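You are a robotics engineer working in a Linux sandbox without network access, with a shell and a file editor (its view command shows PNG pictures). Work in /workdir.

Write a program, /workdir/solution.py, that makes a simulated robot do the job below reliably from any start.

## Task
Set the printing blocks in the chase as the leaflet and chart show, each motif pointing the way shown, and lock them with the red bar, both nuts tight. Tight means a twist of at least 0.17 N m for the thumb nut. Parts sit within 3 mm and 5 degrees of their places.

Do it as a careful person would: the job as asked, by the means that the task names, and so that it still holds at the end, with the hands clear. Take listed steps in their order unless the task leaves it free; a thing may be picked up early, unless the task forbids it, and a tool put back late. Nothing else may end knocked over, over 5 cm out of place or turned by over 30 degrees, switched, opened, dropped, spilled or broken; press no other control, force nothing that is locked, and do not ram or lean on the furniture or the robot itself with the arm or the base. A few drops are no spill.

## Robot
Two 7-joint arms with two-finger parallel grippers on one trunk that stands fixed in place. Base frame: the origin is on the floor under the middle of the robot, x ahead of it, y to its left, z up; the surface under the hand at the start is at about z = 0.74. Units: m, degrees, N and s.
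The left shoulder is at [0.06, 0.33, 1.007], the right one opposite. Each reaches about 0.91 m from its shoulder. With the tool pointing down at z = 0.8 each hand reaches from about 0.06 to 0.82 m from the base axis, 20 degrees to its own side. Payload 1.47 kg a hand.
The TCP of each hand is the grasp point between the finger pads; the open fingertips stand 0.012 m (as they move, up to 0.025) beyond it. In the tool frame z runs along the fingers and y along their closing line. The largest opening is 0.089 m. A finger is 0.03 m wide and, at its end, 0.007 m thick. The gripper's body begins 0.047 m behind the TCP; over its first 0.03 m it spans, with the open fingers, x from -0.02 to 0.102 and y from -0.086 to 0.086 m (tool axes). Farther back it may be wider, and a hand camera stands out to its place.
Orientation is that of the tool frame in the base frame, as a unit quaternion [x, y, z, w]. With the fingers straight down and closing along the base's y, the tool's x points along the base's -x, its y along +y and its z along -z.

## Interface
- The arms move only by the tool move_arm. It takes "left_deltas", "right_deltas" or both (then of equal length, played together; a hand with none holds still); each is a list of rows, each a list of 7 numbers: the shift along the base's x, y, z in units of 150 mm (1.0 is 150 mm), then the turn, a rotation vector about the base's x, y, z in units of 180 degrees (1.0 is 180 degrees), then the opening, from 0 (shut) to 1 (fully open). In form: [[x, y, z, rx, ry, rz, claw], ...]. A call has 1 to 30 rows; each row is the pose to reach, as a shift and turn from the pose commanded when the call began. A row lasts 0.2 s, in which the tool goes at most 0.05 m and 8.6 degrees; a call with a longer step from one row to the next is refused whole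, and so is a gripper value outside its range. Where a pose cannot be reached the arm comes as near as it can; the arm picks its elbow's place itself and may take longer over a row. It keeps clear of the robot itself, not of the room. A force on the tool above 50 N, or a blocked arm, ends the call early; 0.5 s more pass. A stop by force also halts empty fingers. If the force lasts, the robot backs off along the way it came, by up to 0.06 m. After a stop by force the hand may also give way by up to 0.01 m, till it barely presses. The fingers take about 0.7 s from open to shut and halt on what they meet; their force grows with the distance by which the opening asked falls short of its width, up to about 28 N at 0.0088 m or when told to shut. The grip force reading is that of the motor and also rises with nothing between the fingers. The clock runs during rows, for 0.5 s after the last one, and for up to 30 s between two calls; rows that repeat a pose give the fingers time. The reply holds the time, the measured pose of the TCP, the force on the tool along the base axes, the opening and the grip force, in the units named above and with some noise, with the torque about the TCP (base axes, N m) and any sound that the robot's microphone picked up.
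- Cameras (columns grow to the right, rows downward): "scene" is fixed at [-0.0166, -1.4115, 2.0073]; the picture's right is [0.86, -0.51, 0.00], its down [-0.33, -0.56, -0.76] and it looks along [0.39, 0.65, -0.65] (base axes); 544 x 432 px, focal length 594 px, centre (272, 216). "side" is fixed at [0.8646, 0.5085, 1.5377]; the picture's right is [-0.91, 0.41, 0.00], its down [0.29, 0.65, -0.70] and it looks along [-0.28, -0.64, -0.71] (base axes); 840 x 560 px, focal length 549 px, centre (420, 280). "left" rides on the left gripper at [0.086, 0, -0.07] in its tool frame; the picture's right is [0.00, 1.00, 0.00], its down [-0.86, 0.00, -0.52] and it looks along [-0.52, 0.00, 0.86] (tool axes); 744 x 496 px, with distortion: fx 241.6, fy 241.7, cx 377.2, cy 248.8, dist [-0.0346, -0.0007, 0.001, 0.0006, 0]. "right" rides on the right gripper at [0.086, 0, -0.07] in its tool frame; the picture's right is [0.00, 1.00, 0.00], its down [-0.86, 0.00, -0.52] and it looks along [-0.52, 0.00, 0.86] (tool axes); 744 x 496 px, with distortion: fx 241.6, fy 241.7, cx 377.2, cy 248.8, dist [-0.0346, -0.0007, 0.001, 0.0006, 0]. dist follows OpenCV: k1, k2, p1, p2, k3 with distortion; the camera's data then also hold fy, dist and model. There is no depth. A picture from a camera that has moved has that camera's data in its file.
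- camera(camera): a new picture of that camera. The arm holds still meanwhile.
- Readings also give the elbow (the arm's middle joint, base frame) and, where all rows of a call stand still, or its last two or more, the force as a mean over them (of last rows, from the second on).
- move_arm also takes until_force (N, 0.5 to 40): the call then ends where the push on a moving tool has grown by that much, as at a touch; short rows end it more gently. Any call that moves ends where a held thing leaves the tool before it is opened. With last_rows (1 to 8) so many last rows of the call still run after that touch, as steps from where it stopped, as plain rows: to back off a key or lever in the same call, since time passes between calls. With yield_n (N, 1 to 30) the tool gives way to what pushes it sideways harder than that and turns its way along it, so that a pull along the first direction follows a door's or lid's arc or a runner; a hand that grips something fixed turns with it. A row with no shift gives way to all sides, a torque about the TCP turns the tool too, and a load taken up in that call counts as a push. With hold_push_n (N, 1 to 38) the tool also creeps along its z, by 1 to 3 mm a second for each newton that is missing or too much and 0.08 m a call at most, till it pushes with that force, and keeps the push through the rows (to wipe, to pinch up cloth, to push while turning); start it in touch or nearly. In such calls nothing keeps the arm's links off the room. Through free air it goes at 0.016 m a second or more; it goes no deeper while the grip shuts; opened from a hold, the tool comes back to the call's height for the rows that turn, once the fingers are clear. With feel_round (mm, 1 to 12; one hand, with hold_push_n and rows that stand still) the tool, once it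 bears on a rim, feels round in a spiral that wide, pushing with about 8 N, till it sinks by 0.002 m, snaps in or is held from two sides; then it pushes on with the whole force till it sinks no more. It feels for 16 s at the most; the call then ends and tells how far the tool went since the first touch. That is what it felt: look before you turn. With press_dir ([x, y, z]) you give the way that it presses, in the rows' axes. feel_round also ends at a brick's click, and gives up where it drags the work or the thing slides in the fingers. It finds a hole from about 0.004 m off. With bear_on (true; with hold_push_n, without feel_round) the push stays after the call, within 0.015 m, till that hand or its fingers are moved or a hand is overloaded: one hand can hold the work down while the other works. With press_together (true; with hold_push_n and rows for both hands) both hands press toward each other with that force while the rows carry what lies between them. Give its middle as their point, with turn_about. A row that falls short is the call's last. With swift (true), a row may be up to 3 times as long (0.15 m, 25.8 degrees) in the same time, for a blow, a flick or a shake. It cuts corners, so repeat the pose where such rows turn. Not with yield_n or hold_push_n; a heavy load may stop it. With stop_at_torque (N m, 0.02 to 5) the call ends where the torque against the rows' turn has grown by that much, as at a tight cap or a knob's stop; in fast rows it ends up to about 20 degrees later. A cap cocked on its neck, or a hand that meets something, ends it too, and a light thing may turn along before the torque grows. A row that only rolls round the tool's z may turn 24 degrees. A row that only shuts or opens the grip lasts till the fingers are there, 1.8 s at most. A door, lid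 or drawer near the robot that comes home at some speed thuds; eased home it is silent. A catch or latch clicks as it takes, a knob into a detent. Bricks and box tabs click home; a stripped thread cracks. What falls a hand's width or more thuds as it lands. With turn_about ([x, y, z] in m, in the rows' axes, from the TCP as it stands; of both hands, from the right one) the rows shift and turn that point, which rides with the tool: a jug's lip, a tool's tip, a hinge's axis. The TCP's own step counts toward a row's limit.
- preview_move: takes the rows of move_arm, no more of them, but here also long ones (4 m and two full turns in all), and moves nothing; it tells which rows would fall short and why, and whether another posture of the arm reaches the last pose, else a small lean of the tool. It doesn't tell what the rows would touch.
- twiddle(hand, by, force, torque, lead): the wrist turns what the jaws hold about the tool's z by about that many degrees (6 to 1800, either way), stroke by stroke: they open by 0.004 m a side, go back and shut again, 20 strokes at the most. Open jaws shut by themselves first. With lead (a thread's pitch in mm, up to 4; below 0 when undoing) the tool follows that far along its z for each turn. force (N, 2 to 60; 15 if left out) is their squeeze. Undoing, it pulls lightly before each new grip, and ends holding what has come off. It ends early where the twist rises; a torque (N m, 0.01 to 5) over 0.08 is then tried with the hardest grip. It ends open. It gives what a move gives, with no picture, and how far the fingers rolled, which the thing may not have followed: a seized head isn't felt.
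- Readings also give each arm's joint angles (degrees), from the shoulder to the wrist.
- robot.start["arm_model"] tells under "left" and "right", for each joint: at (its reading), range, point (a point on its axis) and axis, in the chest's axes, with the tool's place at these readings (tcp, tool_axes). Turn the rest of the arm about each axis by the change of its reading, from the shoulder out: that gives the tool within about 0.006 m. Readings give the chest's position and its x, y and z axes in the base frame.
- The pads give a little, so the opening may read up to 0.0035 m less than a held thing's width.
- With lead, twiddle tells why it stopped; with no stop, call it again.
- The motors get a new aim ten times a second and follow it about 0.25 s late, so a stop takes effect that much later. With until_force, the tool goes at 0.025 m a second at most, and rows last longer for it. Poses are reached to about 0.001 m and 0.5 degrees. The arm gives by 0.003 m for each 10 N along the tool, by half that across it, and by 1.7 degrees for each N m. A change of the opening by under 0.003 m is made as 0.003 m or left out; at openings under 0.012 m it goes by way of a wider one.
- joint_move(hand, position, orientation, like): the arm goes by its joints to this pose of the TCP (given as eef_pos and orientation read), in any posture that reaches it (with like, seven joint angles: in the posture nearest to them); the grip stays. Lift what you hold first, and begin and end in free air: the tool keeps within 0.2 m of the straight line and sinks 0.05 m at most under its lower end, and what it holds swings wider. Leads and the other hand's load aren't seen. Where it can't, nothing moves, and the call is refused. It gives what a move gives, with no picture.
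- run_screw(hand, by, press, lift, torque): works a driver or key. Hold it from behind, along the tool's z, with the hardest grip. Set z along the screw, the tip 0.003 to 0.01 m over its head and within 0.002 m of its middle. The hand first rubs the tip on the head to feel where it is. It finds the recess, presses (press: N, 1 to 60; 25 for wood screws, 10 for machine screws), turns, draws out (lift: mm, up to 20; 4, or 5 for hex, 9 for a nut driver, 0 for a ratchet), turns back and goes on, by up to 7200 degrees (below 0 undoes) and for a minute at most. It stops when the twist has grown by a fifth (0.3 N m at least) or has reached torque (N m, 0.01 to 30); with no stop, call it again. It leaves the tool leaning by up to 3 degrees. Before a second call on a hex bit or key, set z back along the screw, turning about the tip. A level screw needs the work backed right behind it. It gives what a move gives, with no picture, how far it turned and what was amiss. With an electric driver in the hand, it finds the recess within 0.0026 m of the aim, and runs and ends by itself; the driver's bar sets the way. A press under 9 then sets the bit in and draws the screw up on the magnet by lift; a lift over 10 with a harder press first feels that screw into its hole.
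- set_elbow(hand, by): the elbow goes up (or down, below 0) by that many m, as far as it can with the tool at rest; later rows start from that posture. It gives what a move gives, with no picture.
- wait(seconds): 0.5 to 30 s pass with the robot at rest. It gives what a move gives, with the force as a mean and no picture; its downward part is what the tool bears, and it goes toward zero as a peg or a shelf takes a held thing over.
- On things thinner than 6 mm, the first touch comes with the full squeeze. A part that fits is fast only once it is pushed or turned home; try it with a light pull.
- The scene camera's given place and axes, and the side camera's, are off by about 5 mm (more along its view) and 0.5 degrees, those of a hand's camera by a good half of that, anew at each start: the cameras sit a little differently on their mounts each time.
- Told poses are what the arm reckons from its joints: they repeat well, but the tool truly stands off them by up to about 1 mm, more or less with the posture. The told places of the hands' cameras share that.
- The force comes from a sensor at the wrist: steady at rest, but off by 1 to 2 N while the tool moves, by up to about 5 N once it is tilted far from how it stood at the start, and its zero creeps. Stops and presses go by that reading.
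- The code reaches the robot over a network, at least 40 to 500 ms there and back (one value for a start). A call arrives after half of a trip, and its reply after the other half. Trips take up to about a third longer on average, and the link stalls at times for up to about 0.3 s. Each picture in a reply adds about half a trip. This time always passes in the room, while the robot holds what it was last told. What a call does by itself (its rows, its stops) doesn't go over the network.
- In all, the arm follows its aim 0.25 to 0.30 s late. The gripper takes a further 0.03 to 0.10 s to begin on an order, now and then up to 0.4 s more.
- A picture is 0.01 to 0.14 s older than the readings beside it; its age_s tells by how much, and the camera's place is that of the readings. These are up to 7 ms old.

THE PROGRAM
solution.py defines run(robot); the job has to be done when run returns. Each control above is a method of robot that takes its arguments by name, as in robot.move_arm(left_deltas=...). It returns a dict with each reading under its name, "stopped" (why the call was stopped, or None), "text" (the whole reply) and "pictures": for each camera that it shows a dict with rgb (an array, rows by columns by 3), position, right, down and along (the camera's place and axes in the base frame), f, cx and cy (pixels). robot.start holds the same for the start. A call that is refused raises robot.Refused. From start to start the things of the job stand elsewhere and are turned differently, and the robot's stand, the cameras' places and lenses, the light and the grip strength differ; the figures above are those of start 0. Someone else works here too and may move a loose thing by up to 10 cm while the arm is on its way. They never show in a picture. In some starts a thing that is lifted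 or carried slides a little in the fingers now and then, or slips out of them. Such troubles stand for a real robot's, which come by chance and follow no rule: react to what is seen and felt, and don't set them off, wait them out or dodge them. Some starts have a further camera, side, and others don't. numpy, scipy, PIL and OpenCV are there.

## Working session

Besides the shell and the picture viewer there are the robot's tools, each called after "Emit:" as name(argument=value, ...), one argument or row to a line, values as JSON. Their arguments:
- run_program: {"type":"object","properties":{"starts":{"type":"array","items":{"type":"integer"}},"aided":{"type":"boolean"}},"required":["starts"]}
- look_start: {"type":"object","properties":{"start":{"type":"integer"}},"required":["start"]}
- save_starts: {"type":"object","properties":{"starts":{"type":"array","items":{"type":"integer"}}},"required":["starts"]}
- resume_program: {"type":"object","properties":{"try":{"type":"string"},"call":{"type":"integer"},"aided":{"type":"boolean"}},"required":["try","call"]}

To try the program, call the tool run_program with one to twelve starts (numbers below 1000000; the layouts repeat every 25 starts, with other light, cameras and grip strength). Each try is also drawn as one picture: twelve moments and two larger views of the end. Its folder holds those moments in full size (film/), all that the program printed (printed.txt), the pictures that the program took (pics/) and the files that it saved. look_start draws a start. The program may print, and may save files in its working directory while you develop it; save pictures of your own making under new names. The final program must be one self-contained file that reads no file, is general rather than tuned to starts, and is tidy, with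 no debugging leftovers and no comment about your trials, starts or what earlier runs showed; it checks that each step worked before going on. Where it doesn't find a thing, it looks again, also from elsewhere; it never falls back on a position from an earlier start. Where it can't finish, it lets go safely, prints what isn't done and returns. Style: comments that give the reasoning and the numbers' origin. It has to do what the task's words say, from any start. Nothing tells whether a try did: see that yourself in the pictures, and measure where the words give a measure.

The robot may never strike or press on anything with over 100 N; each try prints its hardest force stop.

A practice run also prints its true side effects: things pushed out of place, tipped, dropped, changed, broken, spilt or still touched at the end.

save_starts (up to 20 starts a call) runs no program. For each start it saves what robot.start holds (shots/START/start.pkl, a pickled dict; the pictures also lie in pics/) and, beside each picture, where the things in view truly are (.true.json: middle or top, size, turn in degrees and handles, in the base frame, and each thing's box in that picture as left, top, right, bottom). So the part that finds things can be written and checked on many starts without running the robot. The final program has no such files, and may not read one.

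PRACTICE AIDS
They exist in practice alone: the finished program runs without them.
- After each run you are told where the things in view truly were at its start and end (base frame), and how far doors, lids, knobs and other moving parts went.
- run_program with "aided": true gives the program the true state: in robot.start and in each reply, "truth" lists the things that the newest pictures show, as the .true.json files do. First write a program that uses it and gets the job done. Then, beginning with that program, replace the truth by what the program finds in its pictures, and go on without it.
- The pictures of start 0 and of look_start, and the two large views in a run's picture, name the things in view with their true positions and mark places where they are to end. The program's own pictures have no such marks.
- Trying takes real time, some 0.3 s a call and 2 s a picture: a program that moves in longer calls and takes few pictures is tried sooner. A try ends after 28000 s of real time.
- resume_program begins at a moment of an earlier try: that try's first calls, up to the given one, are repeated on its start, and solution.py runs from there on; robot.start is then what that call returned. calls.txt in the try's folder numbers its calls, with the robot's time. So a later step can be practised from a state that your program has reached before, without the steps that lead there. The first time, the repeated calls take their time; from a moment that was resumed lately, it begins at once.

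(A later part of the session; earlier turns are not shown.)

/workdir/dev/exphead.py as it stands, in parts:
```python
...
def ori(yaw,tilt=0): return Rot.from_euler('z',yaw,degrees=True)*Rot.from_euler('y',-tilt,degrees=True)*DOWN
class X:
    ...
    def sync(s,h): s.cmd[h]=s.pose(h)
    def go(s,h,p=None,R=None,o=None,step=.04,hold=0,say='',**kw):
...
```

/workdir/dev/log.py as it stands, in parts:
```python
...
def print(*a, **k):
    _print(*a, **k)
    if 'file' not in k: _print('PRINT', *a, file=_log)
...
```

```bash
cd /workdir && for r in 010_start25 010_start26 010_start27 010_start28 007_start15 007_start16 007_start18 007_start6 009_start0 009_start28; do echo "== $r"; cat runs/$r/printed.txt | cut -c1-200 | head -20; grep -n "left the\|leaves\|thud\|slip" runs/$r/log.txt | cut -c1-260 | head; done
```

```text
== 010_start25
the flower of column 4: no room to push the flower of column 4
the flower of column 4: no way to bring a flower there
the flower of column 4: no way to bring a flower there
the flower of column 4: no way to bring a flower there
the flower of column 4: no way to bring a flower there
the flower of column 4: no way to bring a flower there
not done: the flower of column 4
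== 010_start26
the spacer of column 2: the spacer of column 2 doesn't go in
the spacer of column 2: the spacer of column 2 doesn't go in
the spacer of column 2: no way to bring a spacer there
the spacer of column 2: no way to bring a spacer there
the spacer of column 2: no way to bring a spacer there
the spacer of column 2: no way to bring a spacer there
not done: the spacer of column 2
== 010_start27
the tulip of column 1: the tulip of column 1 doesn't go in
the tulip of column 1: stopped in row 9 (left hand): the held thing left the tool; the commanded pose is now the measured one
the tulip of column 1: the tulip of column 1 doesn't go in
the tulip of column 1: the arm fell short
the tulip of column 1: the arm fell short
the tulip of column 1: no way to bring a tulip there
not done: the tulip of column 1
321:      .217 464s move l [576.7 288.4 830.3] h29.2 o0.0 F [0.5, 0.1, -0.4] tz0.000 [ 10  20  -6 116   3  45  32] e1.27  stopped in row 9 (left hand): the held thing left the tool; the commanded pose is now the measured one
322:  !! bring Mishap: stopped in row 9 (left hand): the held thing left the tool; the commanded pose is now the measured one
323:  !! put_in Mishap: stopped in row 9 (left hand): the held thing left the tool; the commanded pose is now the measured one
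324:  !! fill Mishap: stopped in row 9 (left hand): the held thing left the tool; the commanded pose is now the measured one
325:PRINT the tulip of column 1: stopped in row 9 (left hand): the held thing left the tool; the commanded pose is now the measured one
== 010_start28
573:      .324 817s twid l [522.6  84.7 790.5] h14.4 o38.1 F [-0.2, 0.4, 0.1] tz0.010 [ 25  25   3 115  -3  40  45] e1.25  fingers rolled: 447.0 | strokes: 8 | stopped: it turns too hard, or the strokes slip, at about 0.23 N m
615:      .350 1239s twid r [522.5 -84.6 786.1] h-110.4 o37.5 F [-0.5, -0.4, -0.9] tz0.020 [ 45  26 -18 116  12  39 130] e1.25  fingers rolled: 349.0 | strokes: 7 | stopped: it turns too hard, or the strokes slip, at about 0.24 N m
== 007_start15
   . 4.7 l [ 318.2  433.8 1025.8] h-23.0 o0.0 [0.  0.4 0.1] [  5 -43 -19 141 -13  81 -30] 
   . 7.2 l [ 300.3  549.9 1000.7] h40.1 o0.0 [-0.2 -0.3  0. ] [-16 -32 -22 139 -12  72  10] 
   . 11.9 r [ 334.5 -447.6 1007.3] h22.7 o0.0 [ 0.1  0.2 -0.1] [ 19 -44 -32 141 -22  79 -24] 
   . 14.5 r [ 300.3 -550.8  999.9] h-40.1 o0.0 [-0.3  0.4  0.3] [ -1 -36 -33 138 -20  74  16] 
   . 16.6 l [419.9 419.6 940.1] h-0.2 o0.0 [-0.2  0.   0. ] [  3 -36 -22 161 -11  29  -9] 
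   [shot 0 left]
   . 19.0 l [639.9 379.5 939.5] h0.0 o0.0 [-0.3  0.  -0.3] [ 16   9 -22 121  12  26 -14] 
   [shot 1 left]
   . 21.8 l [639.9 100.3 939.7] h-0.0 o0.0 [-0.4 -0.3 -0.1] [ 43  18 -21 109  -8  32  30] 
   [shot 2 left]
   . 24.4 l [420.5 100.5 940.5] h0.0 o0.0 [0.  0.  0.1] [ 54 -18 -16 146 -35  36  63] 
   [shot 3 left]
   . 28.4 l [580.6  49.8 870.3] h107.0 o0.0 [-0.4 -0.2 -0.2] [ 44  30 -19  94  11  58 129] 
   [shot 4 left]
   . 31.9 l [579.7  50.  870.3] h16.7 o0.0 [-0.4 -0.3  0. ] [31 28 -3 95  2 57 44] 
   [shot 5 left]
   . 35.5 l [579.9  50.  869.5] h-73.4 o0.0 [-0.4  0.   0.1] [ 19  29  11  95  -6  57 -41] 
   [shot 6 left]
   . 39.3 l [579.4  50.4 869.8] h-163.4 o0.0 [-0.4 -0.2 -0.2] [   6   31   27   95  -16   58 -125] 
   [shot 7 left]
== 007_start16
   . 4.7 l [ 341.2  429.6 1001.2] h-23.0 o0.0 [ 0.  -0.2 -0.3] [ -2 -37 -14 143  -9  73 -34] 
   . 7.3 l [299.6 549.9 999.6] h40.0 o0.0 [-0.1  0.  -0.4] [-22 -31 -17 139  -9  71   6] 
   . 12.1 r [ 372.1 -475.1  997.2] h22.7 o0.0 [ 0.1  0.  -0.1] [-153   37  138  135  -24   75  -25] 
   . 14.8 r [ 299.8 -549.7  999.7] h-40.0 o0.0 [ 0.  -0.1  0.2] [-157   51  132  137  -36   84   32] 
   . 16.9 l [419.9 419.6 939.5] h0.1 o0.0 [ 0.   0.3 -0.3] [ -2 -34 -16 161  -4  29 -13] 
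   [shot 0 left]
   . 19.9 l [640.5 379.7 940.1] h0.2 o0.0 [-0.2  0.   0. ] [  8   9 -13 120   9  26 -12] 
   [shot 1 left]
   . 22.9 l [639.6  99.9 940.2] h0.1 o0.0 [0.1 0.2 0.3] [ 35  17 -12 109 -12  32  33] 
   [shot 2 left]
   . 25.5 l [419.5  99.8 939.4] h-0.2 o0.0 [ 0.   0.  -0.3] [ 42 -18  -5 147 -30  34  60] 
   [shot 3 left]
   . 29.7 l [580.2  50.9 869.7] h106.7 o0.0 [-0.1  0.   0.2] [ 37  29 -10  95   6  57 131] 
   [shot 4 left]
   . 33.7 l [580.   49.8 870.1] h16.6 o0.0 [-0.3 -0.1 -0.3] [24 28  5 95 -3 56 47] 
   [shot 5 left]
   . 37.5 l [579.9  49.7 870. ] h-73.5 o0.0 [-0.4  0.1 -0.2] [ 12  30  20  95 -12  57 -38] 
   [shot 6 left]
   . 41.3 l [580.   50.3 870.5] h-163.3 o0.0 [-0.2  0.  -0.1] [   0   33   35   94  -22   60 -121] 
   [shot 7 left]
== 007_start18
   . 4.6 l [ 350.5  461.6 1003.5] h-22.8 o0.0 [-0.1  0.2  0.2] [ 23 -41 -37 138 -24  77 -24] 
   . 7.0 l [299.5 550.2 999.8] h39.9 o0.0 [0.1 0.  0. ] [  2 -38 -36 138 -21  75  18] 
   . 11.6 r [ 339.7 -433.7 1018.1] h23.0 o0.0 [ 0.  -0.1  0.1] [ 22 -43 -32 139 -21  80 -22] 
   . 14.0 r [ 300.  -549.9 1000.2] h-40.1 o0.0 [0.1 0.1 0.1] [  0 -37 -34 138 -21  75  18] 
   . 16.0 l [420.4 419.2 940.5] h-0.2 o0.0 [ 0.7  0.2 -1.3] [ 17 -40 -37 160 -30  32   5] 
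   [shot 0 left]
   . 18.4 l [639.8 379.8 939.9] h0.0 o0.0 [ 0.5  0.3 -1.4] [ 44  14 -51 120  26  28 -24] 
   [shot 1 left]
   . 21.0 l [640.2  99.9 939.5] h0.0 o0.0 [ 0.7  0.  -1.3] [ 69  24 -49 109  15  32  15] 
   [shot 2 left]
   . 23.5 l [420.8 100.2 939.6] h0.2 o0.0 [ 0.7  0.3 -1.1] [ 91 -28 -50 144 -54  47  77] 
   [shot 3 left]
   . 27.2 l [580.1  50.3 870.1] h106.8 o0.0 [ 0.4 -0.2 -0.4] [ 68  40 -51  93  34  64 115] 
   [shot 4 left]
   . 30.5 l [580.   49.8 870.6] h16.7 o0.0 [0.5 0.  0. ] [ 57  34 -36  94  22  60  31] 
   [shot 5 left]
   . 33.9 l [580.5  50.  869.8] h-73.4 o0.0 [-0.1 -0.1  0. ] [ 44  30 -19  95  11  57 -52] 
   [shot 6 left]
   . 37.4 l [579.8  50.5 870.2] h-163.2 o0.0 [0.1 0.1 0.2] [  33   28   -5   95    3   57 -137] 
   [shot 7 left]
== 007_start6
   . 4.8 l [381.2 459.3 995. ] h-23.0 o0.0 [-0.1 -0.1 -0.1] [-50 -28  24 136  12  70 -56] 
   . 7.4 l [ 299.8  549.8 1000.4] h40.1 o0.0 [ 0.  -0.3 -0.1] [-68 -32  21 139  12  72 -14] 
   . 12.3 r [ 339.3 -435.5  999.6] h22.6 o0.0 [-0.1  0.8  0. ] [ 20 -43 -32 142 -22  77 -22] 
   . 14.9 r [ 299.8 -550.4  999.8] h-39.9 o0.0 [-0.1  0.   0.2] [  0 -37 -34 138 -20  75  17] 
   . 17.1 l [419.5 420.1 940.6] h-0.0 o0.0 [-0.4  0.3  0. ] [-39 -36  24 159  36  35 -43] 
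   [shot 0 left]
   . 20.0 l [640.6 380.1 939.5] h-0.0 o0.0 [-0.5  0.1  0. ] [-44  11  40 120 -10  26   2] 
   [shot 1 left]
   . 23.4 l [640.1  99.7 940.1] h-0.0 o0.0 [-0.7  0.   0.1] [-11  21  39 107 -38  39  50] 
   [shot 2 left]
   . 26.3 l [419.9 100.  939.6] h-0.0 o0.0 [-0.5  0.   0.3] [ -2 -23  40 148   0  30  38] 
   [shot 3 left]
   . 30.6 l [580.5  49.9 869.9] h106.8 o0.0 [-0.1 -0.1 -0.1] [ -5  36  43  93 -27  61 152] 
   [shot 4 left]
   . 34.8 l [579.5  50.  870.2] h16.7 o0.0 [-0.2 -0.2 -0.1] [-16  44  59  93 -41  67  69] 
   [shot 5 left]
   . 38.8 l [580.   50.4 870. ] h-73.6 o0.0 [-0.1 -0.2  0. ] [-21  53  71  92 -52  74 -15] 
   [shot 6 left]
   . 42.7 l [580.2  49.7 869.7] h-163.1 o0.0 [-0.3 -0.2  0. ] [ -24   63   80   90  -63   81 -101] 
   [shot 7 left]
== 009_start0
the spacer of column 2: the spacer isn't where it was
the spacer of column 2: the arm fell short
Traceback (most recent call last):
  File "solution.py", line 1142, in do
    if self.fill(place):
       ~~~~~~~~~^^^^^^^
  File "solution.py", line 1203, in g
    try: r = f(self, *a, **k)
             ~^^^^^^^^^^^^^^^
  File "solution.py", line 1116, in fill
    self.put_in(part, move.grip, move.drop, place)
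    ~~~~~~~~~~~^^^^^^^^^^^^^^^^^^^^^^^^^^^^^^^^^^^
  File "solution.py", line 1203, in g
    try: r = f(self, *a, **k)
             ~^^^^^^^^^^^^^^^
  File "solution.py", line 1030, in put_in
    view, held, grip = self.bring(part, grip, drop)
                       ~~~~~~~~~~^^^^^^^^^^^^^^^^^^
  File "solution.py", line 1203, in g
    try: r = f(self, *a, **k)
== 009_start28
the tulip of column 1: stopped in row 8 (left hand): the held thing left the tool; the commanded pose is now the measured one
the tulip of column 1: the arm fell short
Traceback (most recent call last):
  File "solution.py", line 1142, in do
    if self.fill(place):
       ~~~~~~~~~^^^^^^^
  File "solution.py", line 1203, in g
    try: r = f(self, *a, **k)
             ~^^^^^^^^^^^^^^^
  File "solution.py", line 1111, in fill
    if not self.pick(part, move.grip):
           ~~~~~~~~~^^^^^^^^^^^^^^^^^
  File "solution.py", line 1203, in g
    try: r = f(self, *a, **k)
             ~^^^^^^^^^^^^^^^
  File "solution.py", line 970, in pick
    hand.travel(raised(part.T @ grip.T, HOVER))
    ~~~~~~~~~~~^^^^^^^^^^^^^^^^^^^^^^^^^^^^^^^^
  File "solution.py", line 665, in travel
    self.follow(path(self.aim, up, 0.02) + path(up, a, 0.04) + path(a, b, 0.04, yaw)
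179:      .100 241s move l [620.9 110.9 830.2] h1.5 o0.0 F [-0.3, 0.2, 0.0] tz0.000 [ 30  34 -10  93   7  53  18] e1.22  stopped in row 8 (left hand): the held thing left the tool; the commanded pose is now the measured one
180:  !! bring Mishap: stopped in row 8 (left hand): the held thing left the tool; the commanded pose is now the measured one
181:  !! put_in Mishap: stopped in row 8 (left hand): the held thing left the tool; the commanded pose is now the measured one
182:  !! fill Mishap: stopped in row 8 (left hand): the held thing left the tool; the commanded pose is now the measured one
183:PRINT the tulip of column 1: stopped in row 8 (left hand): the held thing left the tool; the commanded pose is now the measured onegrep: runs/007_start15/log.txt: No such file or directory
grep: runs/007_start16/log.txt: No such file or directory
grep: runs/007_start18/log.txt: No such file or directory
grep: runs/007_start6/log.txt: No such file or directory
```

View /workdir/runs/010_start28/film.png

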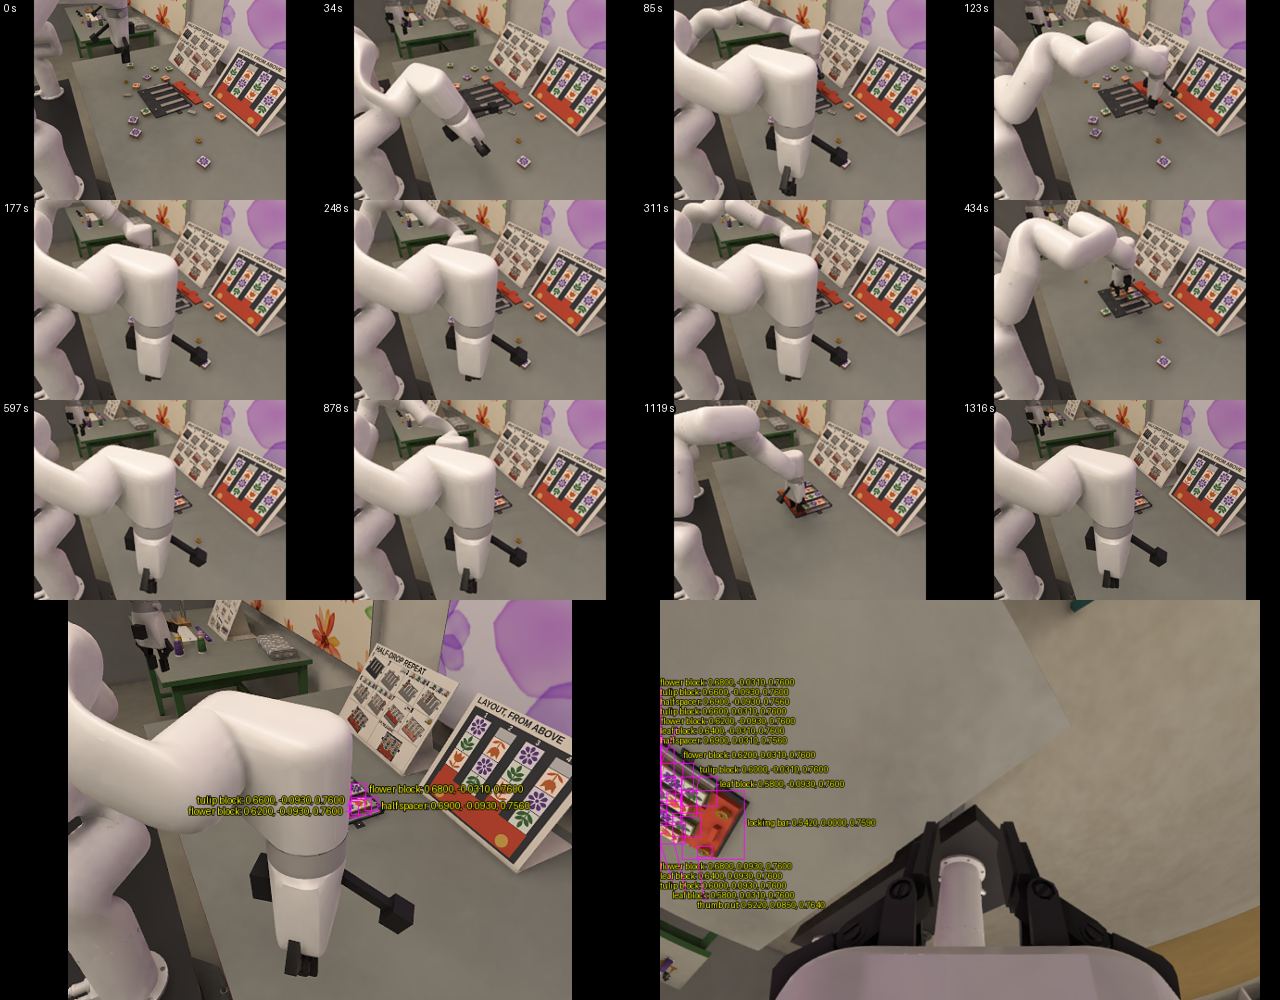

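```bash
cd /workdir && for r in 011 012 013 014; do echo "== $r"; cut -c1-250 runs/${r}_start28/printed.txt | head -32; done; tail -42 runs/012_start28/solution.py
```

```text
== 011
--- offset 0 0
down [522.1  84.7 791.5] err [-0.4 -0.1  3.5] [0.32 0.52 0.11] o 0.0244 20.8 F [0.1, 0.2, 0.1] [-0.03, 0.04, 0.02] stopped in row 8 (left hand): the force on the tool changed  []
round 624 [522.5  84.8 789.7] err [0. 0. 0.] [0. 0. 0.] o 0.0244 21.1 F [0.3, 0.2, 0.1] [-0.06, 0.1, 0.01] stopped in row 3 (left hand): it sank and bears again, or is ['the left tool went since the first touch: [0.0006, 0.0, -0.0017]']
up [522.7  84.9 804.1] err [ 0.2  0.1 -0.6] [-0.11  0.02 -0.11] o 0.0244 20.9 F [0.3, 0.2, -0.3] [-0.02, 0.05, 0.0]  []
--- offset 1.5 0
down [524.1  85.  792.9] err [0.1 0.2 4.9] [-0.11  0.02 -0.11] o 0.0244 21.1 F [-0.3, 0.5, 0.1] [-0.04, 0.06, 0.0] stopped in row 7 (left hand): the force on the tool changed  []
round 642 [523.8  84.3 786.4] err [0. 0. 0.] [0. 0. 0.] o 0.0244 20.7 F [0.8, -0.5, 0.9] [-0.06, 0.02, 0.01] stopped in row 3 (left hand): it sank and bears again, or is ['the left tool went since the first touch: [-0.0006, -0.0004, -0.0062]']
up [523.4  84.6 801.1] err [-0.4  0.3 -0.3] [-0.25 -0.07 -0.13] o 0.0244 20.9 F [0.2, 0.2, -0.3] [-0.03, 0.03, 0.0]  []
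--- offset 2.5 0
down [524.9  84.6 789.9] err [-0.1 -0.2  1.9] [-0.36 -0.05 -0.25] o 0.0244 20.9 F [-0.1, 0.4, 0.0] [-0.09, 0.02, 0.0] stopped in row 8 (left hand): the force on the tool changed  []
round 655 [524.7  83.9 786.5] err [0. 0. 0.] [0. 0. 0.] o 0.0244 20.9 F [-0.3, 0.1, 0.8] [-0.07, 0.0, 0.02] stopped in row 3 (left hand): it sank and bears again, or is ['the left tool went since the first touch: [-0.0003, -0.0007, -0.0037]']
up [525.2  83.9 800.9] err [ 0.5  0.  -0.6] [-0.05  0.36 -0.  ] o 0.0244 20.8 F [0.4, 0.2, -0.2] [-0.03, 0.07, 0.0]  []
--- offset 0 -2.5
down [523.8  83.  788.9] err [1.3 0.7 0.9] [-0.09  0.13 -0.  ] o 0.0244 20.4 F [1.5, 1.5, 2.3] [-0.01, 0.0, 0.01]  []
round 668 [524.5  84.  786.1] err [0. 0. 0.] [0. 0. 0.] o 0.0244 20.8 F [1.6, 1.1, 0.8] [-0.05, -0.02, 0.01] stopped in row 3 (left hand): it sank and bears again, or is ['the left tool went since the first touch: [0.0007, 0.0011, -0.0028]']
up [524.2  84.9 800.8] err [-0.3  0.9 -0.3] [-0.06 -0.34  0.  ] o 0.0244 21.2 F [0.0, 0.3, -0.2] [-0.04, 0.01, 0.01]  []
--- offset -3 2
down [519.9  86.7 790. ] err [ 0.4 -0.1  2. ] [-0.06 -0.34  0.  ] o 0.0244 20.6 F [0.3, 0.1, 0.0] [-0.02, 0.04, 0.0] stopped in row 8 (left hand): the force on the tool changed  []
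round 686 [523.8  84.4 785.2] err [0. 0. 0.] [0. 0. 0.] o 0.0244 21.0 F [0.9, 0.1, 1.2] [-0.06, 0.0, 0.01] stopped in row 3 (left hand): it sank and bears again, or is ['the left tool went since the first touch: [0.0035, -0.0024, -0.0048]']
up [523.5  84.4 800.1] err [-0.3  0.  -0.1] [ 0.19 -0.27  0.  ] o 0.0244 20.9 F [0.2, 0.2, -0.1] [-0.03, 0.04, 0.0]  []
down [522.7  84.8 788.2] err [0.2 0.  0.2] [ 0.19 -0.27  0.  ] o 0.0244 21.0 F [0.5, 0.3, 0.0] [-0.07, 0.03, 0.01]  []
regrip [522.7  84.8 789.5] err [ 0.5 -0.2  0.5] [-0.36 -0.05 -0.  ] o 0.0333 0.1 F [0.1, 0.3, 0.0] [-0.04, 0.02, 0.02]  []
twiddle 759 [522.6  85.  787. ] err [0. 0. 0.] [0. 0. 0.] o 0.0375 0.1 F [0.0, 0.6, 0.1] [-0.1, 0.0, 0.01]  ['fingers rolled: 1100.0', 'strokes: 7']
twiddle 820 [522.9  84.7 784.2] err [0. 0. 0.] [0. 0. 0.] o 0.0375 0.1 F [-0.2, 0.5, 0.3] [-0.07, -0.02, 0.01]  ['fingers rolled: 900.0', 'strokes: 6']
twiddle 854 [522.5  84.8 783.7] err [0. 0. 0.] [0. 0. 0.] o 0.0375 0.1 F [-0.2, 0.2, -0.1] [-0.03, -0.03, 0.0] the twist at the wrist rose to the torque asked for ['fingers rolled: 183.0', 'strokes: 4', 'stopped: the twist at the wrist rose to the to
again [522.1  84.9 789.2] err [-0.1 -0.1  0.2] [0. 0. 0.] o 0.0325 0.1 F [-0.1, 0.3, -0.1] [-0.05, -0.02, 0.0]  []
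q7 -34.7
back [522.   85.4 789.4] err [-0.2  0.4  0.4] [-0.21  0.15  0.11] o 0.0325 0.0 F [-0.1, 0.3, -0.2] [-0.04, -0.01, 0.02]  []
shut [521.9  85.  789.4] err [-0.3  0.   0.4] [-0.21  0.15 -0.  ] o 0.0249 20.9 F [-0.4, -0.5, -0.2] [-0.01, -0.03, 0.05]  []
turn [521.9  84.9 789.3] err [-0.3 -0.1  0.3] [ 0.22 -0.16  0.14] o 0.0249 20.9 F [-0.2, -0.2, -0.3] [-0.09, -0.01, 0.08]  []
turn [521.9  84.9 789.4] err [-0.3 -0.1  0.4] [ 0.11 -0.15  0.38] o 0.0244 20.8 F [-0.2, 0.4, 0.2] [-0.13, -0.02, 0.11]  []
turn [521.9  85.  789.4] err [-0.3  0.   0.4] [ 0.12 -0.16  0.46] o 0.0249 20.8 F [-0.1, 0.6, 0.2] [-0.1, -0.01, 0.1]  []
== 012
[([0.522, 0.085, 0.77], -121.0)]
{'by': 1800, 'lead': 0.3, 'torque': 0.06} 692s 0.7844 1090.0 7 None [([0.522, 0.085, 0.767], -134.0)]
{'by': 1800, 'lead': 0.3, 'torque': 0.06} 765s 0.7842 870.0 7 None [([0.522, 0.085, 0.765], 65.0)]
{'by': 1800, 'lead': 0.3, 'torque': 0.06} 792s 0.7864 186.0 3 the twist at the wrist rose to the torque asked for [([0.522, 0.085, 0.764], -119.0)]
{'by': 180, 'lead': 0.1, 'torque': 0.08} 806s 0.7862 1.0 2 the twist at the wrist rose to the torque asked for [([0.522, 0.085, 0.764], -121.0)]
{'by': 180, 'lead': 0.1, 'torque': 0.1} 820s 0.7861 1.0 2 the twist at the wrist rose to the torque asked for [([0.522, 0.085, 0.764], -121.0)]
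{'by': 180, 'lead': 0.1, 'torque': 0.12} 835s 0.7863 21.0 2 the twist at the wrist rose to the torque asked for [([0.522, 0.085, 0.764], -121.0)]
{'by': 180, 'lead': 0.1, 'torque': 0.15} 852s 0.7864 43.0 2 the twist at the wrist rose to the torque asked for [([0.522, 0.085, 0.764], -121.0)]
{'by': 180, 'lead': 0.1, 'torque': 0.17} 879s 0.786 63.0 3 the twist at the wrist rose to the torque asked for [([0.522, 0.085, 0.764], -120.0)]
{'by': 180, 'lead': 0.1, 'torque': 0.2} 894s 0.787 21.0 2 the twist at the wrist rose to the torque asked for [([0.522, 0.085, 0.764], -121.0)]
{'by': 180, 'lead': 0.1, 'torque': 0.22} 922s 0.7874 180.0 3 None [([0.522, 0.085, 0.764], -121.0)]
{'by': 180, 'lead': 0.1, 'torque': 0.25} 942s 0.7867 180.0 3 None [([0.522, 0.085, 0.764], -122.0)]
{'by': 180, 'lead': 0.1, 'torque': 0.25} 972s 0.7878 180.0 4 None [([0.522, 0.085, 0.764], -122.0)]
{'by': 180, 'lead': 0.1, 'torque': 0.3} 1000s 0.7862 95.0 4 the twist at the wrist rose to the torque asked for [([0.522, 0.085, 0.764], -121.0)]
{'by': 180, 'lead': 0.1, 'torque': 0.4} 1021s 0.7866 180.0 3 None [([0.522, 0.085, 0.764], -122.0)]
{'by': 180, 'lead': 0.1, 'torque': 0.3, 'force': 60} 1043s 0.7871 180.0 3 None [([0.522, 0.085, 0.764], -122.0)]
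== 013
[{'name': 'thumb nut', 'centre': [0.522, 0.085, 0.764], 'size': [0.025, 0.025, 0.012], 'yaw': -122.0, 'tilt': 0, 'foot_top_z': [0.758, 0.77]}] [11.9, 25.8, 17.0, 116.1, -12.8, 39.4, -25.5]
zero 0.02
static [0.13, 0.14, 0.16, 0.13, 0.18, 0.12, 0.09, 0.1, 0.12, 0.06, 0.09, 0.02, 0.05, 0.02, 0.03, 0.01, 0.04, 0.08, 0.1, 0.13, 0.12, 0.14, 0.11, 0.11, 0.1, 0.07, 0.04, 0.01, 0.03, 0.08] [{'name': 'thumb nut', 'centre': [0.522, 0.085, 0.764], 'size': [
back 0.03 stopped in row 2 (left hand): the torque grew by t 0.06 [{'name': 'thumb nut', 'centre': [0.522, 0.085, 0.764], 'size': [0.025, 0.025, 0.012], 'yaw': -122.0, 'tilt': 0, 'foot_top_z': [0.758, 0.77]}]
back 0.06 stopped in row 3 (left hand): the torque grew by t 0.06 [{'name': 'thumb nut', 'centre': [0.522, 0.085, 0.764], 'size': [0.025, 0.025, 0.012], 'yaw': -122.0, 'tilt': 0, 'foot_top_z': [0.758, 0.77]}]
back 0.09 stopped in row 3 (left hand): the torque grew by t 0.09 [{'name': 'thumb nut', 'centre': [0.522, 0.085, 0.764], 'size': [0.025, 0.025, 0.012], 'yaw': -122.0, 'tilt': 0, 'foot_top_z': [0.758, 0.77]}]
back 0.12 stopped in row 2 (left hand): the torque grew by t 0.08 [{'name': 'thumb nut', 'centre': [0.522, 0.085, 0.764], 'size': [0.025, 0.025, 0.012], 'yaw': -122.0, 'tilt': 0, 'foot_top_z': [0.758, 0.77]}]
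back 0.15 stopped in row 3 (left hand): the torque grew by t 0.08 [{'name': 'thumb nut', 'centre': [0.522, 0.085, 0.764], 'size': [0.025, 0.025, 0.012], 'yaw': -122.0, 'tilt': 0, 'foot_top_z': [0.758, 0.77]}]
back 0.18  -0.07 [{'name': 'thumb nut', 'centre': [0.522, 0.085, 0.764], 'size': [0.025, 0.025, 0.012], 'yaw': -122.0, 'tilt': 0, 'foot_top_z': [0.758, 0.77]}]
back 0.21  -0.05 [{'name': 'thumb nut', 'centre': [0.522, 0.085, 0.764], 'size': [0.025, 0.025, 0.012], 'yaw': -122.0, 'tilt': 0, 'foot_top_z': [0.758, 0.77]}]
== 014
2 [(0.17, False, 40, 0.1)] [-122.0]
6 [(0.17, True, 16, -0.07), (0.2, True, 19, -0.05), (0.23, False, 90, 0.1)] [-122.0]
12 [(0.17, True, 17, -0.01), (0.2, False, 109, 0.03)] [-122.0]
23 [(0.17, True, 29, -0.08), (0.2, True, 75, -0.04), (0.23, False, 109, 0.1)] [-133.0]
free [(0.03, False), (0.06, False)]
from scipy.spatial.transform import Rotation as Rot
np.set_printoptions(precision=2,suppress=True,linewidth=200)
DOWN=Rot.from_quat([0,1,0,0])
def ori(yaw,tilt=0): return Rot.from_euler('z',yaw,degrees=True)*Rot.from_euler('y',-tilt,degrees=True)*DOWN
class X:
    def __init__(s,robot):
        s.r=robot; s.st=dict(robot.start); s.shots=[]; s.cmd={}; s.o={}
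        for h in('left','right'): s.sync(h); s.o[h]=s.st[h+'_opening']/.0888
    def pose(s,h): return np.array(s.st[h+'_eef_pos']),Rot.from_quat(s.st[h+'_orientation'])
    def sync(s,h): s.cmd[h]=s.pose(h)
    def go(s,h,p=None,R=None,o=None,step=.04,hold=0,say='',**kw):
        p0,R0=s.cmd[h]; p=p0 if p is None else np.array(p); R=R0 if R is None else R
        if o is not None: s.o[h]=o
        d=p-p0; rv=(R*R0.inv()).as_rotvec()
        n=int(max(np.linalg.norm(d)/step,np.degrees(np.linalg.norm(rv))/8))+1
        rows=[list(d*k/n/0.15)+list(rv*k/n/np.pi)+[min(1,s.o[h])] for k in range(1,n+1)]; rows+=rows[-1:]*hold
        r=s.r.move_arm(**{h+'_deltas':rows},**kw); s.st.update(r); s.cmd[h]=(p,R)
        if say or r['stopped']: s.say(h,say,r)
        if r['stopped'] or 'reach' in r['text']: s.sync(h)
        return r
    def say(s,h,tag,r):
        q,Q=s.pose(h); p,R=s.cmd[h]
        print(tag,q*1000,'err',(q-p)*1000,np.degrees((Q*R.inv()).as_rotvec()),'o',r[h+'_opening'],r[h+'_grip_force'],'F',r[h+'_ft_force'],r[h+'_ft_torque'],(r['stopped'] or '')[:60],[l for l in r['text'].split('\n') if not any(k in l for k in('_eef','_ori','_ft_','_open','_grip','_joint','_elbow','chest','clock','joints allow','_mean','stopped in row'))])
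    def pic(s,h,tag=''):
        r=s.r.camera(camera=h)
        s.shots.append(dict(h=h,tag=tag,pic=r['pictures'][h],st={k:v for k,v in s.st.items() if k!='pictures'}))
        pickle.dump(s.shots,open('shots.pkl','wb'))
def run(robot):
    x=X(robot); h='left'; x.o[h]=33/88.8
    R=x.cmd[h][1]; p=np.array([.5222,.0850,.7865])
    def nut():
        r=robot.camera(camera=h); return [(t['centre'],t.get('turn',t.get('yaw',t))) for t in r['truth'] if 'nut' in t['name']] if isinstance(r['truth'],list) else r['truth']
    def tw(**k):
        x.go(h,p,x.cmd[h][1],hold=1)
        r=x.r.twiddle(hand=h,**k); x.st.update(r); x.sync(h); x.o[h]=r[h+'_opening']/.0888
        print(k,'%.0fs'%r['clock'],r[h+'_eef_pos'][2],r['fingers rolled'],r['strokes'],r['stopped'],nut()); return r
    print(nut())
    for k in range(4):
        if tw(by=1800,lead=0.3,torque=0.06)['stopped']: break
    for t in (.08,.1,.12,.15,.17,.2,.22,.25,.25,.3,.4):
        tw(by=180,lead=0.1,torque=t)
    tw(by=180,lead=0.1,torque=.3,force=60)
```

```bash
cd /workdir && grep -n "fill the bar" -A60 runs/010_start28/log.txt | cut -c1-210 | grep -v shot | head -75; nproc
```

```text
513:  fill the bar
514-   = next_move direct True cost 2.5 right bar(745.7 -7.2 739.8 y4.6 t0.0) lean 16 width 60 drop (521.5 0.1 748.0 y-0.0 t0.0) 0.0s
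515-  pick bar(745.7 -7.2 739.8 y4.6 t0.0) 
516-      .290 565s move r [579.2 -93.  869. ] h0.2 o68.0 F [0.4, -0.5, -0.5] tz0.010 [ 27  23  -2 104   0  50  25] e1.26  
517-      .291 567s join r [648.7 -53.7 870.3] h4.7 o68.0 F [0.8, -0.3, 0.1] tz0.030 [ 20  31   8  96 -15  40  32] e1.23  
518-      .292 569s move r [745.   -6.6 821.1] h4.7 o68.0 F [0.4, 0.1, -0.4] tz0.020 [ 23  59   6  56 -15  51  29] e1.11  
520-      fit bar [54] pre 0.86 score 1.00 (746.3 -7.1 739.7 y3.9 t0.0) d [-1.9  0.1 -0.2] [ 0.   0.  -0.7]
521-      .294 571s move r [745.1  -6.5 801.2] h4.0 o68.0 F [0.0, 0.0, -0.7] tz0.030 [ 24  60   6  57 -15  49  31] e1.11  
522-      .295 573s move r [745.6  -6.9 775.1] h4.0 o68.0 F [0.7, -0.1, -0.2] tz0.010 [ 24  63   6  56 -15  46  31] e1.09 uf 
523-      .296 575s move r [745.7  -6.9 775.6] h4.0 o59.9 F [0.4, 0.1, -0.3] tz0.080 [ 24  63   6  56 -15  47  31] e1.09  
524-  put_in bar(746.3 -7.1 739.7 y3.9 t0.0)   the bar
525-  bring bar(746.3 -7.1 739.7 y3.9 t0.0)  
526-      .297 578s move r [520.7  -0.  829.1] h-0.0 o59.9 F [0.7, 0.1, -3.7] tz0.010 [ 35  22   3 117 -22  30  55] e1.26  
528-      fit bar [55] pre 1.00 score 0.94 (521.1 0.2 793.1 y0.1 t0.3) d [ 0.   0.1 -0. ] [ 0.  -0.   0.1]
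529-      fit bar [55] pre 1.00 score 0.94 (521.1 0.2 793.1 y0.1 t0.3) d [ 0.   0.1 -0. ] [ 0.  -0.1  0.1]
530-      fit chase [55] pre 0.71 score 0.63 (701.0 0.5 740.3 y0.0 t0.0) d [1.5 0.5 0.3] [-0.  -0.   0.1]
531-  lower  
532-      .299 581s move r [ 5.228e+02 -1.000e-01  8.114e+02] h-0.1 o59.9 F [0.5, 0.0, -3.5] tz0.010 [ 35  24   2 117 -22  28  56] e1.25  
533-      .300 584s move r [5.231e+02 6.000e-01 7.833e+02] h-0.1 o59.9 F [0.4, 0.2, -1.0] tz0.050 [ 36  28   1 117 -24  25  58] e1.24 uf 
534-      .301 586s move r [5.228e+02 4.000e-01 7.834e+02] h-0.1 o67.5 F [0.3, -0.2, -0.2] tz0.020 [ 36  28   1 117 -24  25  58] e1.24  
535-      .302 588s move r [5.228e+02 4.000e-01 8.262e+02] h-0.1 o67.5 F [0.2, -0.1, -0.6] tz0.020 [ 35  22   3 117 -21  30  55] e1.26  
536-  offset bar(521.5 0.1 748.0 y-0.0 t0.0) the bar
538-      fit chase [56] pre 0.71 score 0.65 (698.7 0.3 740.2 y0.0 t0.1) d [-0.8  0.3  0.2] [-0.  -0.1  0.1]
539-      fit bar [56] pre 1.00 score 0.98 (523.3 0.4 747.7 y-0.0 t0.1) d [ 2.6  0.2 -0.3] [-0.  0. -0.]
540-   = offset (2.6 0.2 -0.3 y-0.0 t0.0) 0.1s
541-  fill the left nut
542-   = next_move direct True cost 0.0 left nut(478.7 255.2 739.0 y-0.5 t0.0) lean 0 width 25 drop (521.6 85.1 758.0 y-0.0 t0.0) 1.2s
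543-      .304 592s move r [522.1   0.  869.1] h-0.1 o67.5 F [0.3, -0.8, -0.6] tz0.040 [ 34  18   4 116 -19  36  52] e1.27  
544-      .305 595s join r [ 300.8 -549.9 1000.3] h-40.0 o67.5 F [-0.1, -0.3, -0.3] tz0.020 [-42 -30   0 139   0  70  -2] e1.29  
545-      .306 597s move r [ 299.2 -550.4 1000.4] h-40.0 o67.5 F [0.0, -0.2, -0.3] tz0.010 [-42 -30  -1 139   0  71  -3] e1.29  
546-  pick nut(478.7 255.2 739.0 y-0.5 t0.0) 
547-      .307 599s join l [478.6 254.2 869.2] h-20.5 o47.9 F [0.3, 0.4, 0.0] tz0.010 [  9   0   1 135   0  46 -10] e1.30  
548-      .308 601s move l [479.2 256.3 812.7] h-20.5 o33.3 F [0.0, 0.5, 0.0] tz0.000 [  9   7   1 137   0  36 -10] e1.29  
550-      fit nut [57] pre 0.92 score 0.80 (477.9 255.5 738.8 y-2.9 t0.0) d [-0.8  0.2 -0.2] [ 0.   0.  -1.9]
551-      .310 603s move l [477.9 256.  793.6] h-23.0 o33.3 F [0.2, 0.2, 0.1] tz0.010 [  9   9   1 138   0  32 -13] e1.29  
552-      .311 606s move l [478.  255.7 766.9] h-23.0 o33.3 F [0.2, 0.2, 0.3] tz0.010 [  9  14   1 138  -1  28 -12] e1.28 uf 
553-      .312 607s move l [477.9 255.7 767. ] h-23.0 o24.4 F [0.1, 0.0, 0.3] tz0.010 [  9  14   1 138  -1  28 -12] e1.28  
554-  put_in nut(477.9 255.5 738.8 y-2.9 t0.0)   the left nut
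555-  bring nut(477.9 255.5 738.8 y-2.9 t0.0)  
556-      .313 610s move l [521.8  85.  830.4] h-20.0 o24.4 F [0.2, 0.1, -0.2] tz0.010 [ 21  20   8 115  -4  45  11] e1.26  
558-      fit nut [58] pre 1.00 score 0.45 (520.3 86.0 802.9 y-0.0 t0.5) d [-1.7  1.   0.5] [-0.  -0.1  0. ]
559-      fit nut [58] pre 1.00 score 0.64 (521.6 85.4 804.6 y-0.0 t2.6) d [-0.4  0.5  2.2] [-0.6 -2.1 -0. ]
560-      fit chase [58] pre 0.71 score 0.64 (699.8 -0.0 739.5 y-0.0 t0.1) d [ 0.2 -0.  -0.5] [-0.  0.  0.]
561-  lower  
562-      .315 612s move l [523.3  84.1 819. ] h-19.9 o24.4 F [0.3, 0.5, 0.0] tz0.010 [ 21  22   8 115  -4  44  11] e1.26  
563-      .316 616s move l [522.9  84.2 793. ] h-20.0 o24.4 F [0.3, 0.4, -0.2] tz0.000 [ 21  25   7 115  -5  40  11] e1.25 uf stopped in row 13 (left hand): the force on the tool changed by as much as was asked
564-      .317 617s move l [523.   84.2 793.1] h-19.9 o32.8 F [0.3, 0.3, 0.2] tz0.010 [ 21  25   7 115  -5  40  11] e1.25  
565-      .318 619s move l [523.3  84.3 838.5] h-20.0 o32.8 F [0.1, 0.5, -0.3] tz0.000 [ 21  20   8 114  -4  47  11] e1.26  
566-  tighten nut(521.6 85.1 763.6 y-0.0 t0.0) the left nut
568-      fit chase [59] pre 0.71 score 0.64 (699.5 0.1 739.7 y-0.0 t0.1) d [ 0.   0.1 -0.3] [-0.1  0.1 -0. ]
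569-      .320 621s move l [522.3  84.9 812.9] h-27.8 o32.8 F [0.2, 0.5, 0.1] tz0.010 [ 19  22   9 115  -4  43   3] e1.26  
570-      .321 624s move l [521.5  85.5 793.3] h-27.8 o32.8 F [0.3, 0.1, 0.0] tz0.010 [ 20  24   9 116  -5  40   4] e1.25 uf 
571-      .322 687s twid l [522.1  84.4 791.1] h141.5 o38.1 F [0.1, 0.3, 0.0] tz0.010 [ -14   34   45  114  -33   47 -168] e1.23  fingers rolled: 1090.0 | strokes: 7
572-      .323 747s twid l [522.1  84.5 789.4] h141.1 o38.1 F [-0.4, 0.4, 0.2] tz0.010 [ -14   34   45  114  -35   46 -167] e1.23  fingers rolled: 900.0 | strokes: 6
573-      .324 817s twid l [522.6  84.7 790.5] h14.4 o38.1 F [-0.2, 0.4, 0.1] tz0.010 [ 25  25   3 115  -3  40  45] e1.25  fingers rolled: 447.0 | strokes: 8 | stopped: it turns too hard, or the strokes slip, a
2
```

```bash
cd /workdir; tail -n +28 runs/011_start28/printed.txt | cut -c1-170; tail -28 runs/014_start28/solution.py; tail -16 runs/011_start28/solution.py
```

```text
back [522.   85.4 789.4] err [-0.2  0.4  0.4] [-0.21  0.15  0.11] o 0.0325 0.0 F [-0.1, 0.3, -0.2] [-0.04, -0.01, 0.02]  []
shut [521.9  85.  789.4] err [-0.3  0.   0.4] [-0.21  0.15 -0.  ] o 0.0249 20.9 F [-0.4, -0.5, -0.2] [-0.01, -0.03, 0.05]  []
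turn [521.9  84.9 789.3] err [-0.3 -0.1  0.3] [ 0.22 -0.16  0.14] o 0.0249 20.9 F [-0.2, -0.2, -0.3] [-0.09, -0.01, 0.08]  []
turn [521.9  84.9 789.4] err [-0.3 -0.1  0.4] [ 0.11 -0.15  0.38] o 0.0244 20.8 F [-0.2, 0.4, 0.2] [-0.13, -0.02, 0.11]  []
turn [521.9  85.  789.4] err [-0.3  0.   0.4] [ 0.12 -0.16  0.46] o 0.0249 20.8 F [-0.1, 0.6, 0.2] [-0.1, -0.01, 0.1]  []
turn [521.9  85.  789.4] err [-0.3  0.   0.4] [ 0.13 -0.17  0.04] o 0.0249 20.9 F [-0.2, 0.6, 0.2] [-0.14, 0.03, 0.06]  []
turn [521.9  85.1 789.4] err [-0.3  0.1  0.4] [ 0.14 -0.18  0.05] o 0.0249 20.7 F [-0.1, 0.9, -0.2] [-0.13, -0.02, 0.02]  []
turn [521.9  85.1 789.4] err [-0.3  0.1  0.4] [ 0.15 -0.19  0.24] o 0.0249 20.4 F [0.0, 0.9, -0.1] [-0.15, 0.03, 0.0]  []
turn [521.9  85.2 789.4] err [-0.3  0.2  0.4] [ 0.15 -0.21  0.03] o 0.0249 21.1 F [-0.2, 0.3, -0.2] [-0.03, -0.05, 0.04]  []
turn [521.9  85.3 789.4] err [-0.3  0.3  0.4] [ 0.06 -0.17  0.09] o 0.0244 20.5 F [-0.3, 0.5, -0.1] [-0.03, -0.09, 0.06]  []
open [521.9  85.3 789.4] err [-0.3  0.3  0.4] [ 0.06 -0.17  0.09] o 0.0328 0.1 F [-0.4, 0.6, -0.2] [-0.08, -0.05, 0.01]  []
shut [521.9  85.3 789.4] err [-0.3  0.3  0.4] [ 0.06 -0.17  0.09] o 0.0244 21.7 F [-0.4, 0.7, 0.1] [-0.15, 0.02, -0.06]  []
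turn [521.9  85.4 789.4] err [-0.3  0.4  0.4] [ 0.06 -0.19  0.24] o 0.0249 21.0 F [-0.3, 0.7, 0.2] [-0.12, 0.03, 0.11]  []
turn [521.9  85.4 789.4] err [-0.3  0.4  0.4] [ 0.06 -0.2   0.13] o 0.0249 21.0 F [-0.1, 0.3, -0.1] [-0.05, -0.06, 0.14]  []
turn [522.   85.5 789.4] err [-0.2  0.5  0.4] [ 0.16 -0.28  0.28] o 0.0249 21.1 F [-0.2, 0.7, 0.0] [-0.04, -0.15, 0.06]  []
turn [522.   85.6 789.4] err [-0.2  0.6  0.4] [ 0.23 -0.2   0.05] o 0.0249 20.4 F [1.0, 2.3, -0.1] [-0.07, 0.0, 0.07]  []
turn [522.2  85.2 789.5] err [0.  0.2 0.5] [ 0.04 -0.09  0.27] o 0.0249 21.1 F [0.3, 1.4, 0.0] [-0.01, -0.01, 0.05]  []
turn [522.4  84.8 789.5] err [ 0.2 -0.2  0.5] [ 0.14 -0.17  0.26] o 0.0244 21.0 F [-0.3, 0.6, -0.1] [-0.13, -0.06, 0.13]  []
turn [522.3  85.  789.5] err [0.1 0.  0.5] [ 0.14 -0.19  0.43] o 0.0249 21.1 F [-0.1, 0.8, -0.4] [-0.1, -0.06, 0.17]  []
turn [522.4  84.8 789.6] err [ 0.2 -0.2  0.6] [ 0.13 -0.21  0.36] o 0.0249 20.7 F [-0.4, 0.5, 0.0] [-0.08, -0.06, 0.06]  []
open [522.4  84.8 789.6] err [ 0.2 -0.2  0.6] [ 0.13 -0.21 -0.13] o 0.0333 0.2 F [-0.3, 0.4, -0.1] [-0.07, -0.03, 0.01]  []
        if r['stopped'] or 'reach' in r['text']: s.sync(h)
        return r
    def say(s,h,tag,r):
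        q,Q=s.pose(h); p,R=s.cmd[h]
        print(tag,q*1000,'err',(q-p)*1000,np.degrees((Q*R.inv()).as_rotvec()),'o',r[h+'_opening'],r[h+'_grip_force'],'F',r[h+'_ft_force'],r[h+'_ft_torque'],(r['stopped'] or '')[:60],[l for l in r['text'].split('\n') if not any(k in l for k in('_eef','_ori','_ft_','_open','_grip','_joint','_elbow','chest','clock','joints allow','_mean','stopped in row'))])
    def pic(s,h,tag=''):
        r=s.r.camera(camera=h)
        s.shots.append(dict(h=h,tag=tag,pic=r['pictures'][h],st={k:v for k,v in s.st.items() if k!='pictures'}))
        pickle.dump(s.shots,open('shots.pkl','wb'))
def run(robot):
    x=X(robot); h='left'; x.o[h]=33/88.8
    R=Rot.from_euler('z',60,degrees=True)*ori(-20); p=np.array([.5222,.0850,.7852])
    def nut():
        r=robot.camera(camera=h); return [t['yaw'] for t in r['truth'] if 'nut' in t['name']]
    def turn(a,n=1,**k):
        rows=[[0,0,0,0,0,a*(i+1)/n/180,x.o[h]] for i in range(n)]
        r=robot.move_arm(left_deltas=rows,**k); x.st.update(r); x.sync(h); return r
    def fresh(o=0):
        x.go(h,o=33/88.8,hold=1); x.go(h,p,R,hold=1); x.go(h,o=o)
    for step,n in ((2,20),(6,15),(12,10),(23,5)):
        out=[]
        for t in (.17,.2,.23,.26,.3,.35,.4,.5):
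            fresh(); y0=Rot.from_quat(x.st['left_orientation'])
            r=turn(-step*n,n,stop_at_torque=t); a=np.degrees((Rot.from_quat(x.st['left_orientation'])*y0.inv()).magnitude())
            out.append((t,bool(r['stopped']),round(a),r['left_ft_torque'][2]))
            if not r['stopped']: break
        print(step,out,nut())
    fresh(33/88.8); print('free',[(t,bool(turn(a,5,stop_at_torque=t)['stopped'])) for t,a in ((.03,-115),(.06,115))])
        x.go(h,x.cmd[h][0]+(0,0,.015),R,step=.005,say='up')
    p=np.array([.5225,.0848,.806]); x.go(h,p,R,hold=1); x.go(h,p-(0,0,.018),R,step=.0025,until_force=5,say='down')
    x.go(h,o=33/88.8)
    p=np.array([.5222,.0850,.7890]); x.go(h,p,R,hold=1,say='regrip')
    for k in range(4):
        r=x.r.twiddle(hand=h,by=1800,lead=0.3,torque=0.22,force=25); x.st.update(r); x.sync(h); x.say(h,'twiddle %.0f'%r['clock'],r)
        if r['stopped']: break
    x.go(h,p,x.cmd[h][1],hold=1,say='again')
    q7=x.st['left_joint angles'][6]; print('q7',q7)
    x.go(h,p,R,o=33/88.8,hold=1,say='back') if abs(q7)<150 else (x.go(h,p,Rot.from_euler('z',-90,degrees=True)*x.cmd[h][1]),x.go(h,p,R,o=33/88.8,hold=1,say='back'))
    for rep in range(2):
        x.go(h,o=0,hold=2,say='shut')
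        for k in range(8):
            x.go(h,None,Rot.from_euler('z',-4,degrees=True)*x.cmd[h][1],hold=2,say='turn')
        x.go(h,o=33/88.8,hold=2,say='open')
    x.go(h,p+(0,0,.05)); x.pic(h)
```

```bash
cd /workdir && sed -n 315,335p runs/012_start28/calls.txt | cut -c1-150; sed -n 1,12p dev/exphead.py | cut -c1-100
```

```text
315 612.1 s move_arm
316 615.9 s move_arm
317 617.3 s move_arm
318 619.1 s move_arm
319 619.5 s camera
320 621.4 s move_arm
321 624.0 s move_arm
322 624.4 s camera
323 626.1 s move_arm
324 692.3 s twiddle
325 692.8 s camera
326 694.4 s move_arm
327 764.8 s twiddle
328 765.3 s camera
329 766.9 s move_arm
330 791.7 s twiddle
331 792.1 s camera
332 793.8 s move_arm
333 805.7 s twiddle
334 806.2 s camera
335 807.8 s move_arm
import numpy as np, pickle
from scipy.spatial.transform import Rotation as Rot
np.set_printoptions(precision=2,suppress=True,linewidth=200)
DOWN=Rot.from_quat([0,1,0,0])
def ori(yaw,tilt=0): return Rot.from_euler('z',yaw,degrees=True)*Rot.from_euler('y',-tilt,degrees=Tr
class X:
    def __init__(s,robot):
        s.r=robot; s.st=dict(robot.start); s.shots=[]; s.cmd={}; s.o={}
        for h in('left','right'): s.sync(h); s.o[h]=s.st[h+'_opening']/.0888
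    def pose(s,h): return np.array(s.st[h+'_eef_pos']),Rot.from_quat(s.st[h+'_orientation'])
    def sync(s,h): s.cmd[h]=s.pose(h)
    def go(s,h,p=None,R=None,o=None,step=.04,hold=0,say='',**kw):
```

```bash
cd /workdir && cp dev/exphead.py solution.py && cat >> solution.py <<'EOF'
def run(robot):
    x=X(robot); h='left'; x.o[h]=33/88.8
    R=Rot.from_euler('z',70,degrees=True)*ori(-20); p=np.array([.5222,.0850,.7852])
    def nut(r=None):
        r=r or robot.camera(camera=h); return [t['yaw'] for t in r['truth'] if 'nut' in t['name']]
    def turn(a,n=1,hold=0,**k):
        rows=[[0,0,0,0,0,a*(i+1)/n/180,x.o[h]] for i in range(n)]; rows+=rows[-1:]*hold
        r=robot.move_arm(left_deltas=rows,**k); x.st.update(r); x.sync(h); return r
    def fresh(o=0):
        x.go(h,o=33/88.8,hold=1)
        if x.st['left_joint angles'][6]<-60: x.go(h,p,Rot.from_euler('z',100,degrees=True)*x.cmd[h][1])
        x.go(h,p,R,hold=1); x.go(h,o=o)
    fresh(33/88.8); print('zero',[turn(0,1,3)['left_ft_torque'][2] for k in range(3)],nut())
    fresh(); r=turn(-120,10,2); print(nut(r),nut(),r['left_ft_torque'][2])
    for rep in range(2):
        fresh(); out=[]
        for k in range(34 if rep==0 else 20):
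            r=turn(-3,1,3); out.append((nut(r)[0],r['left_ft_torque'][2]))
        print(' '.join('%.0f:%.2f'%o for o in out),nut())
    for k in range(8):
        fresh(); r=turn(-138,6,1); print('fast',nut(r),r['text'].count('crack'),end=' ')
    print()
    for k in range(4):
        fresh(); r=turn(-138,6,1,stop_at_torque=.19); print('check',nut(r),bool(r['stopped']),end=' ')
    print()
    R=Rot.from_euler('z',-70,degrees=True)*ori(-20)
    for k in range(3):
        x.go(h,o=33/88.8,hold=1); x.go(h,p,R,hold=1); x.go(h,o=0); r=turn(92,4,1); print('undo',nut(r),end=' ')
EOF
```

```text
(no output)
```

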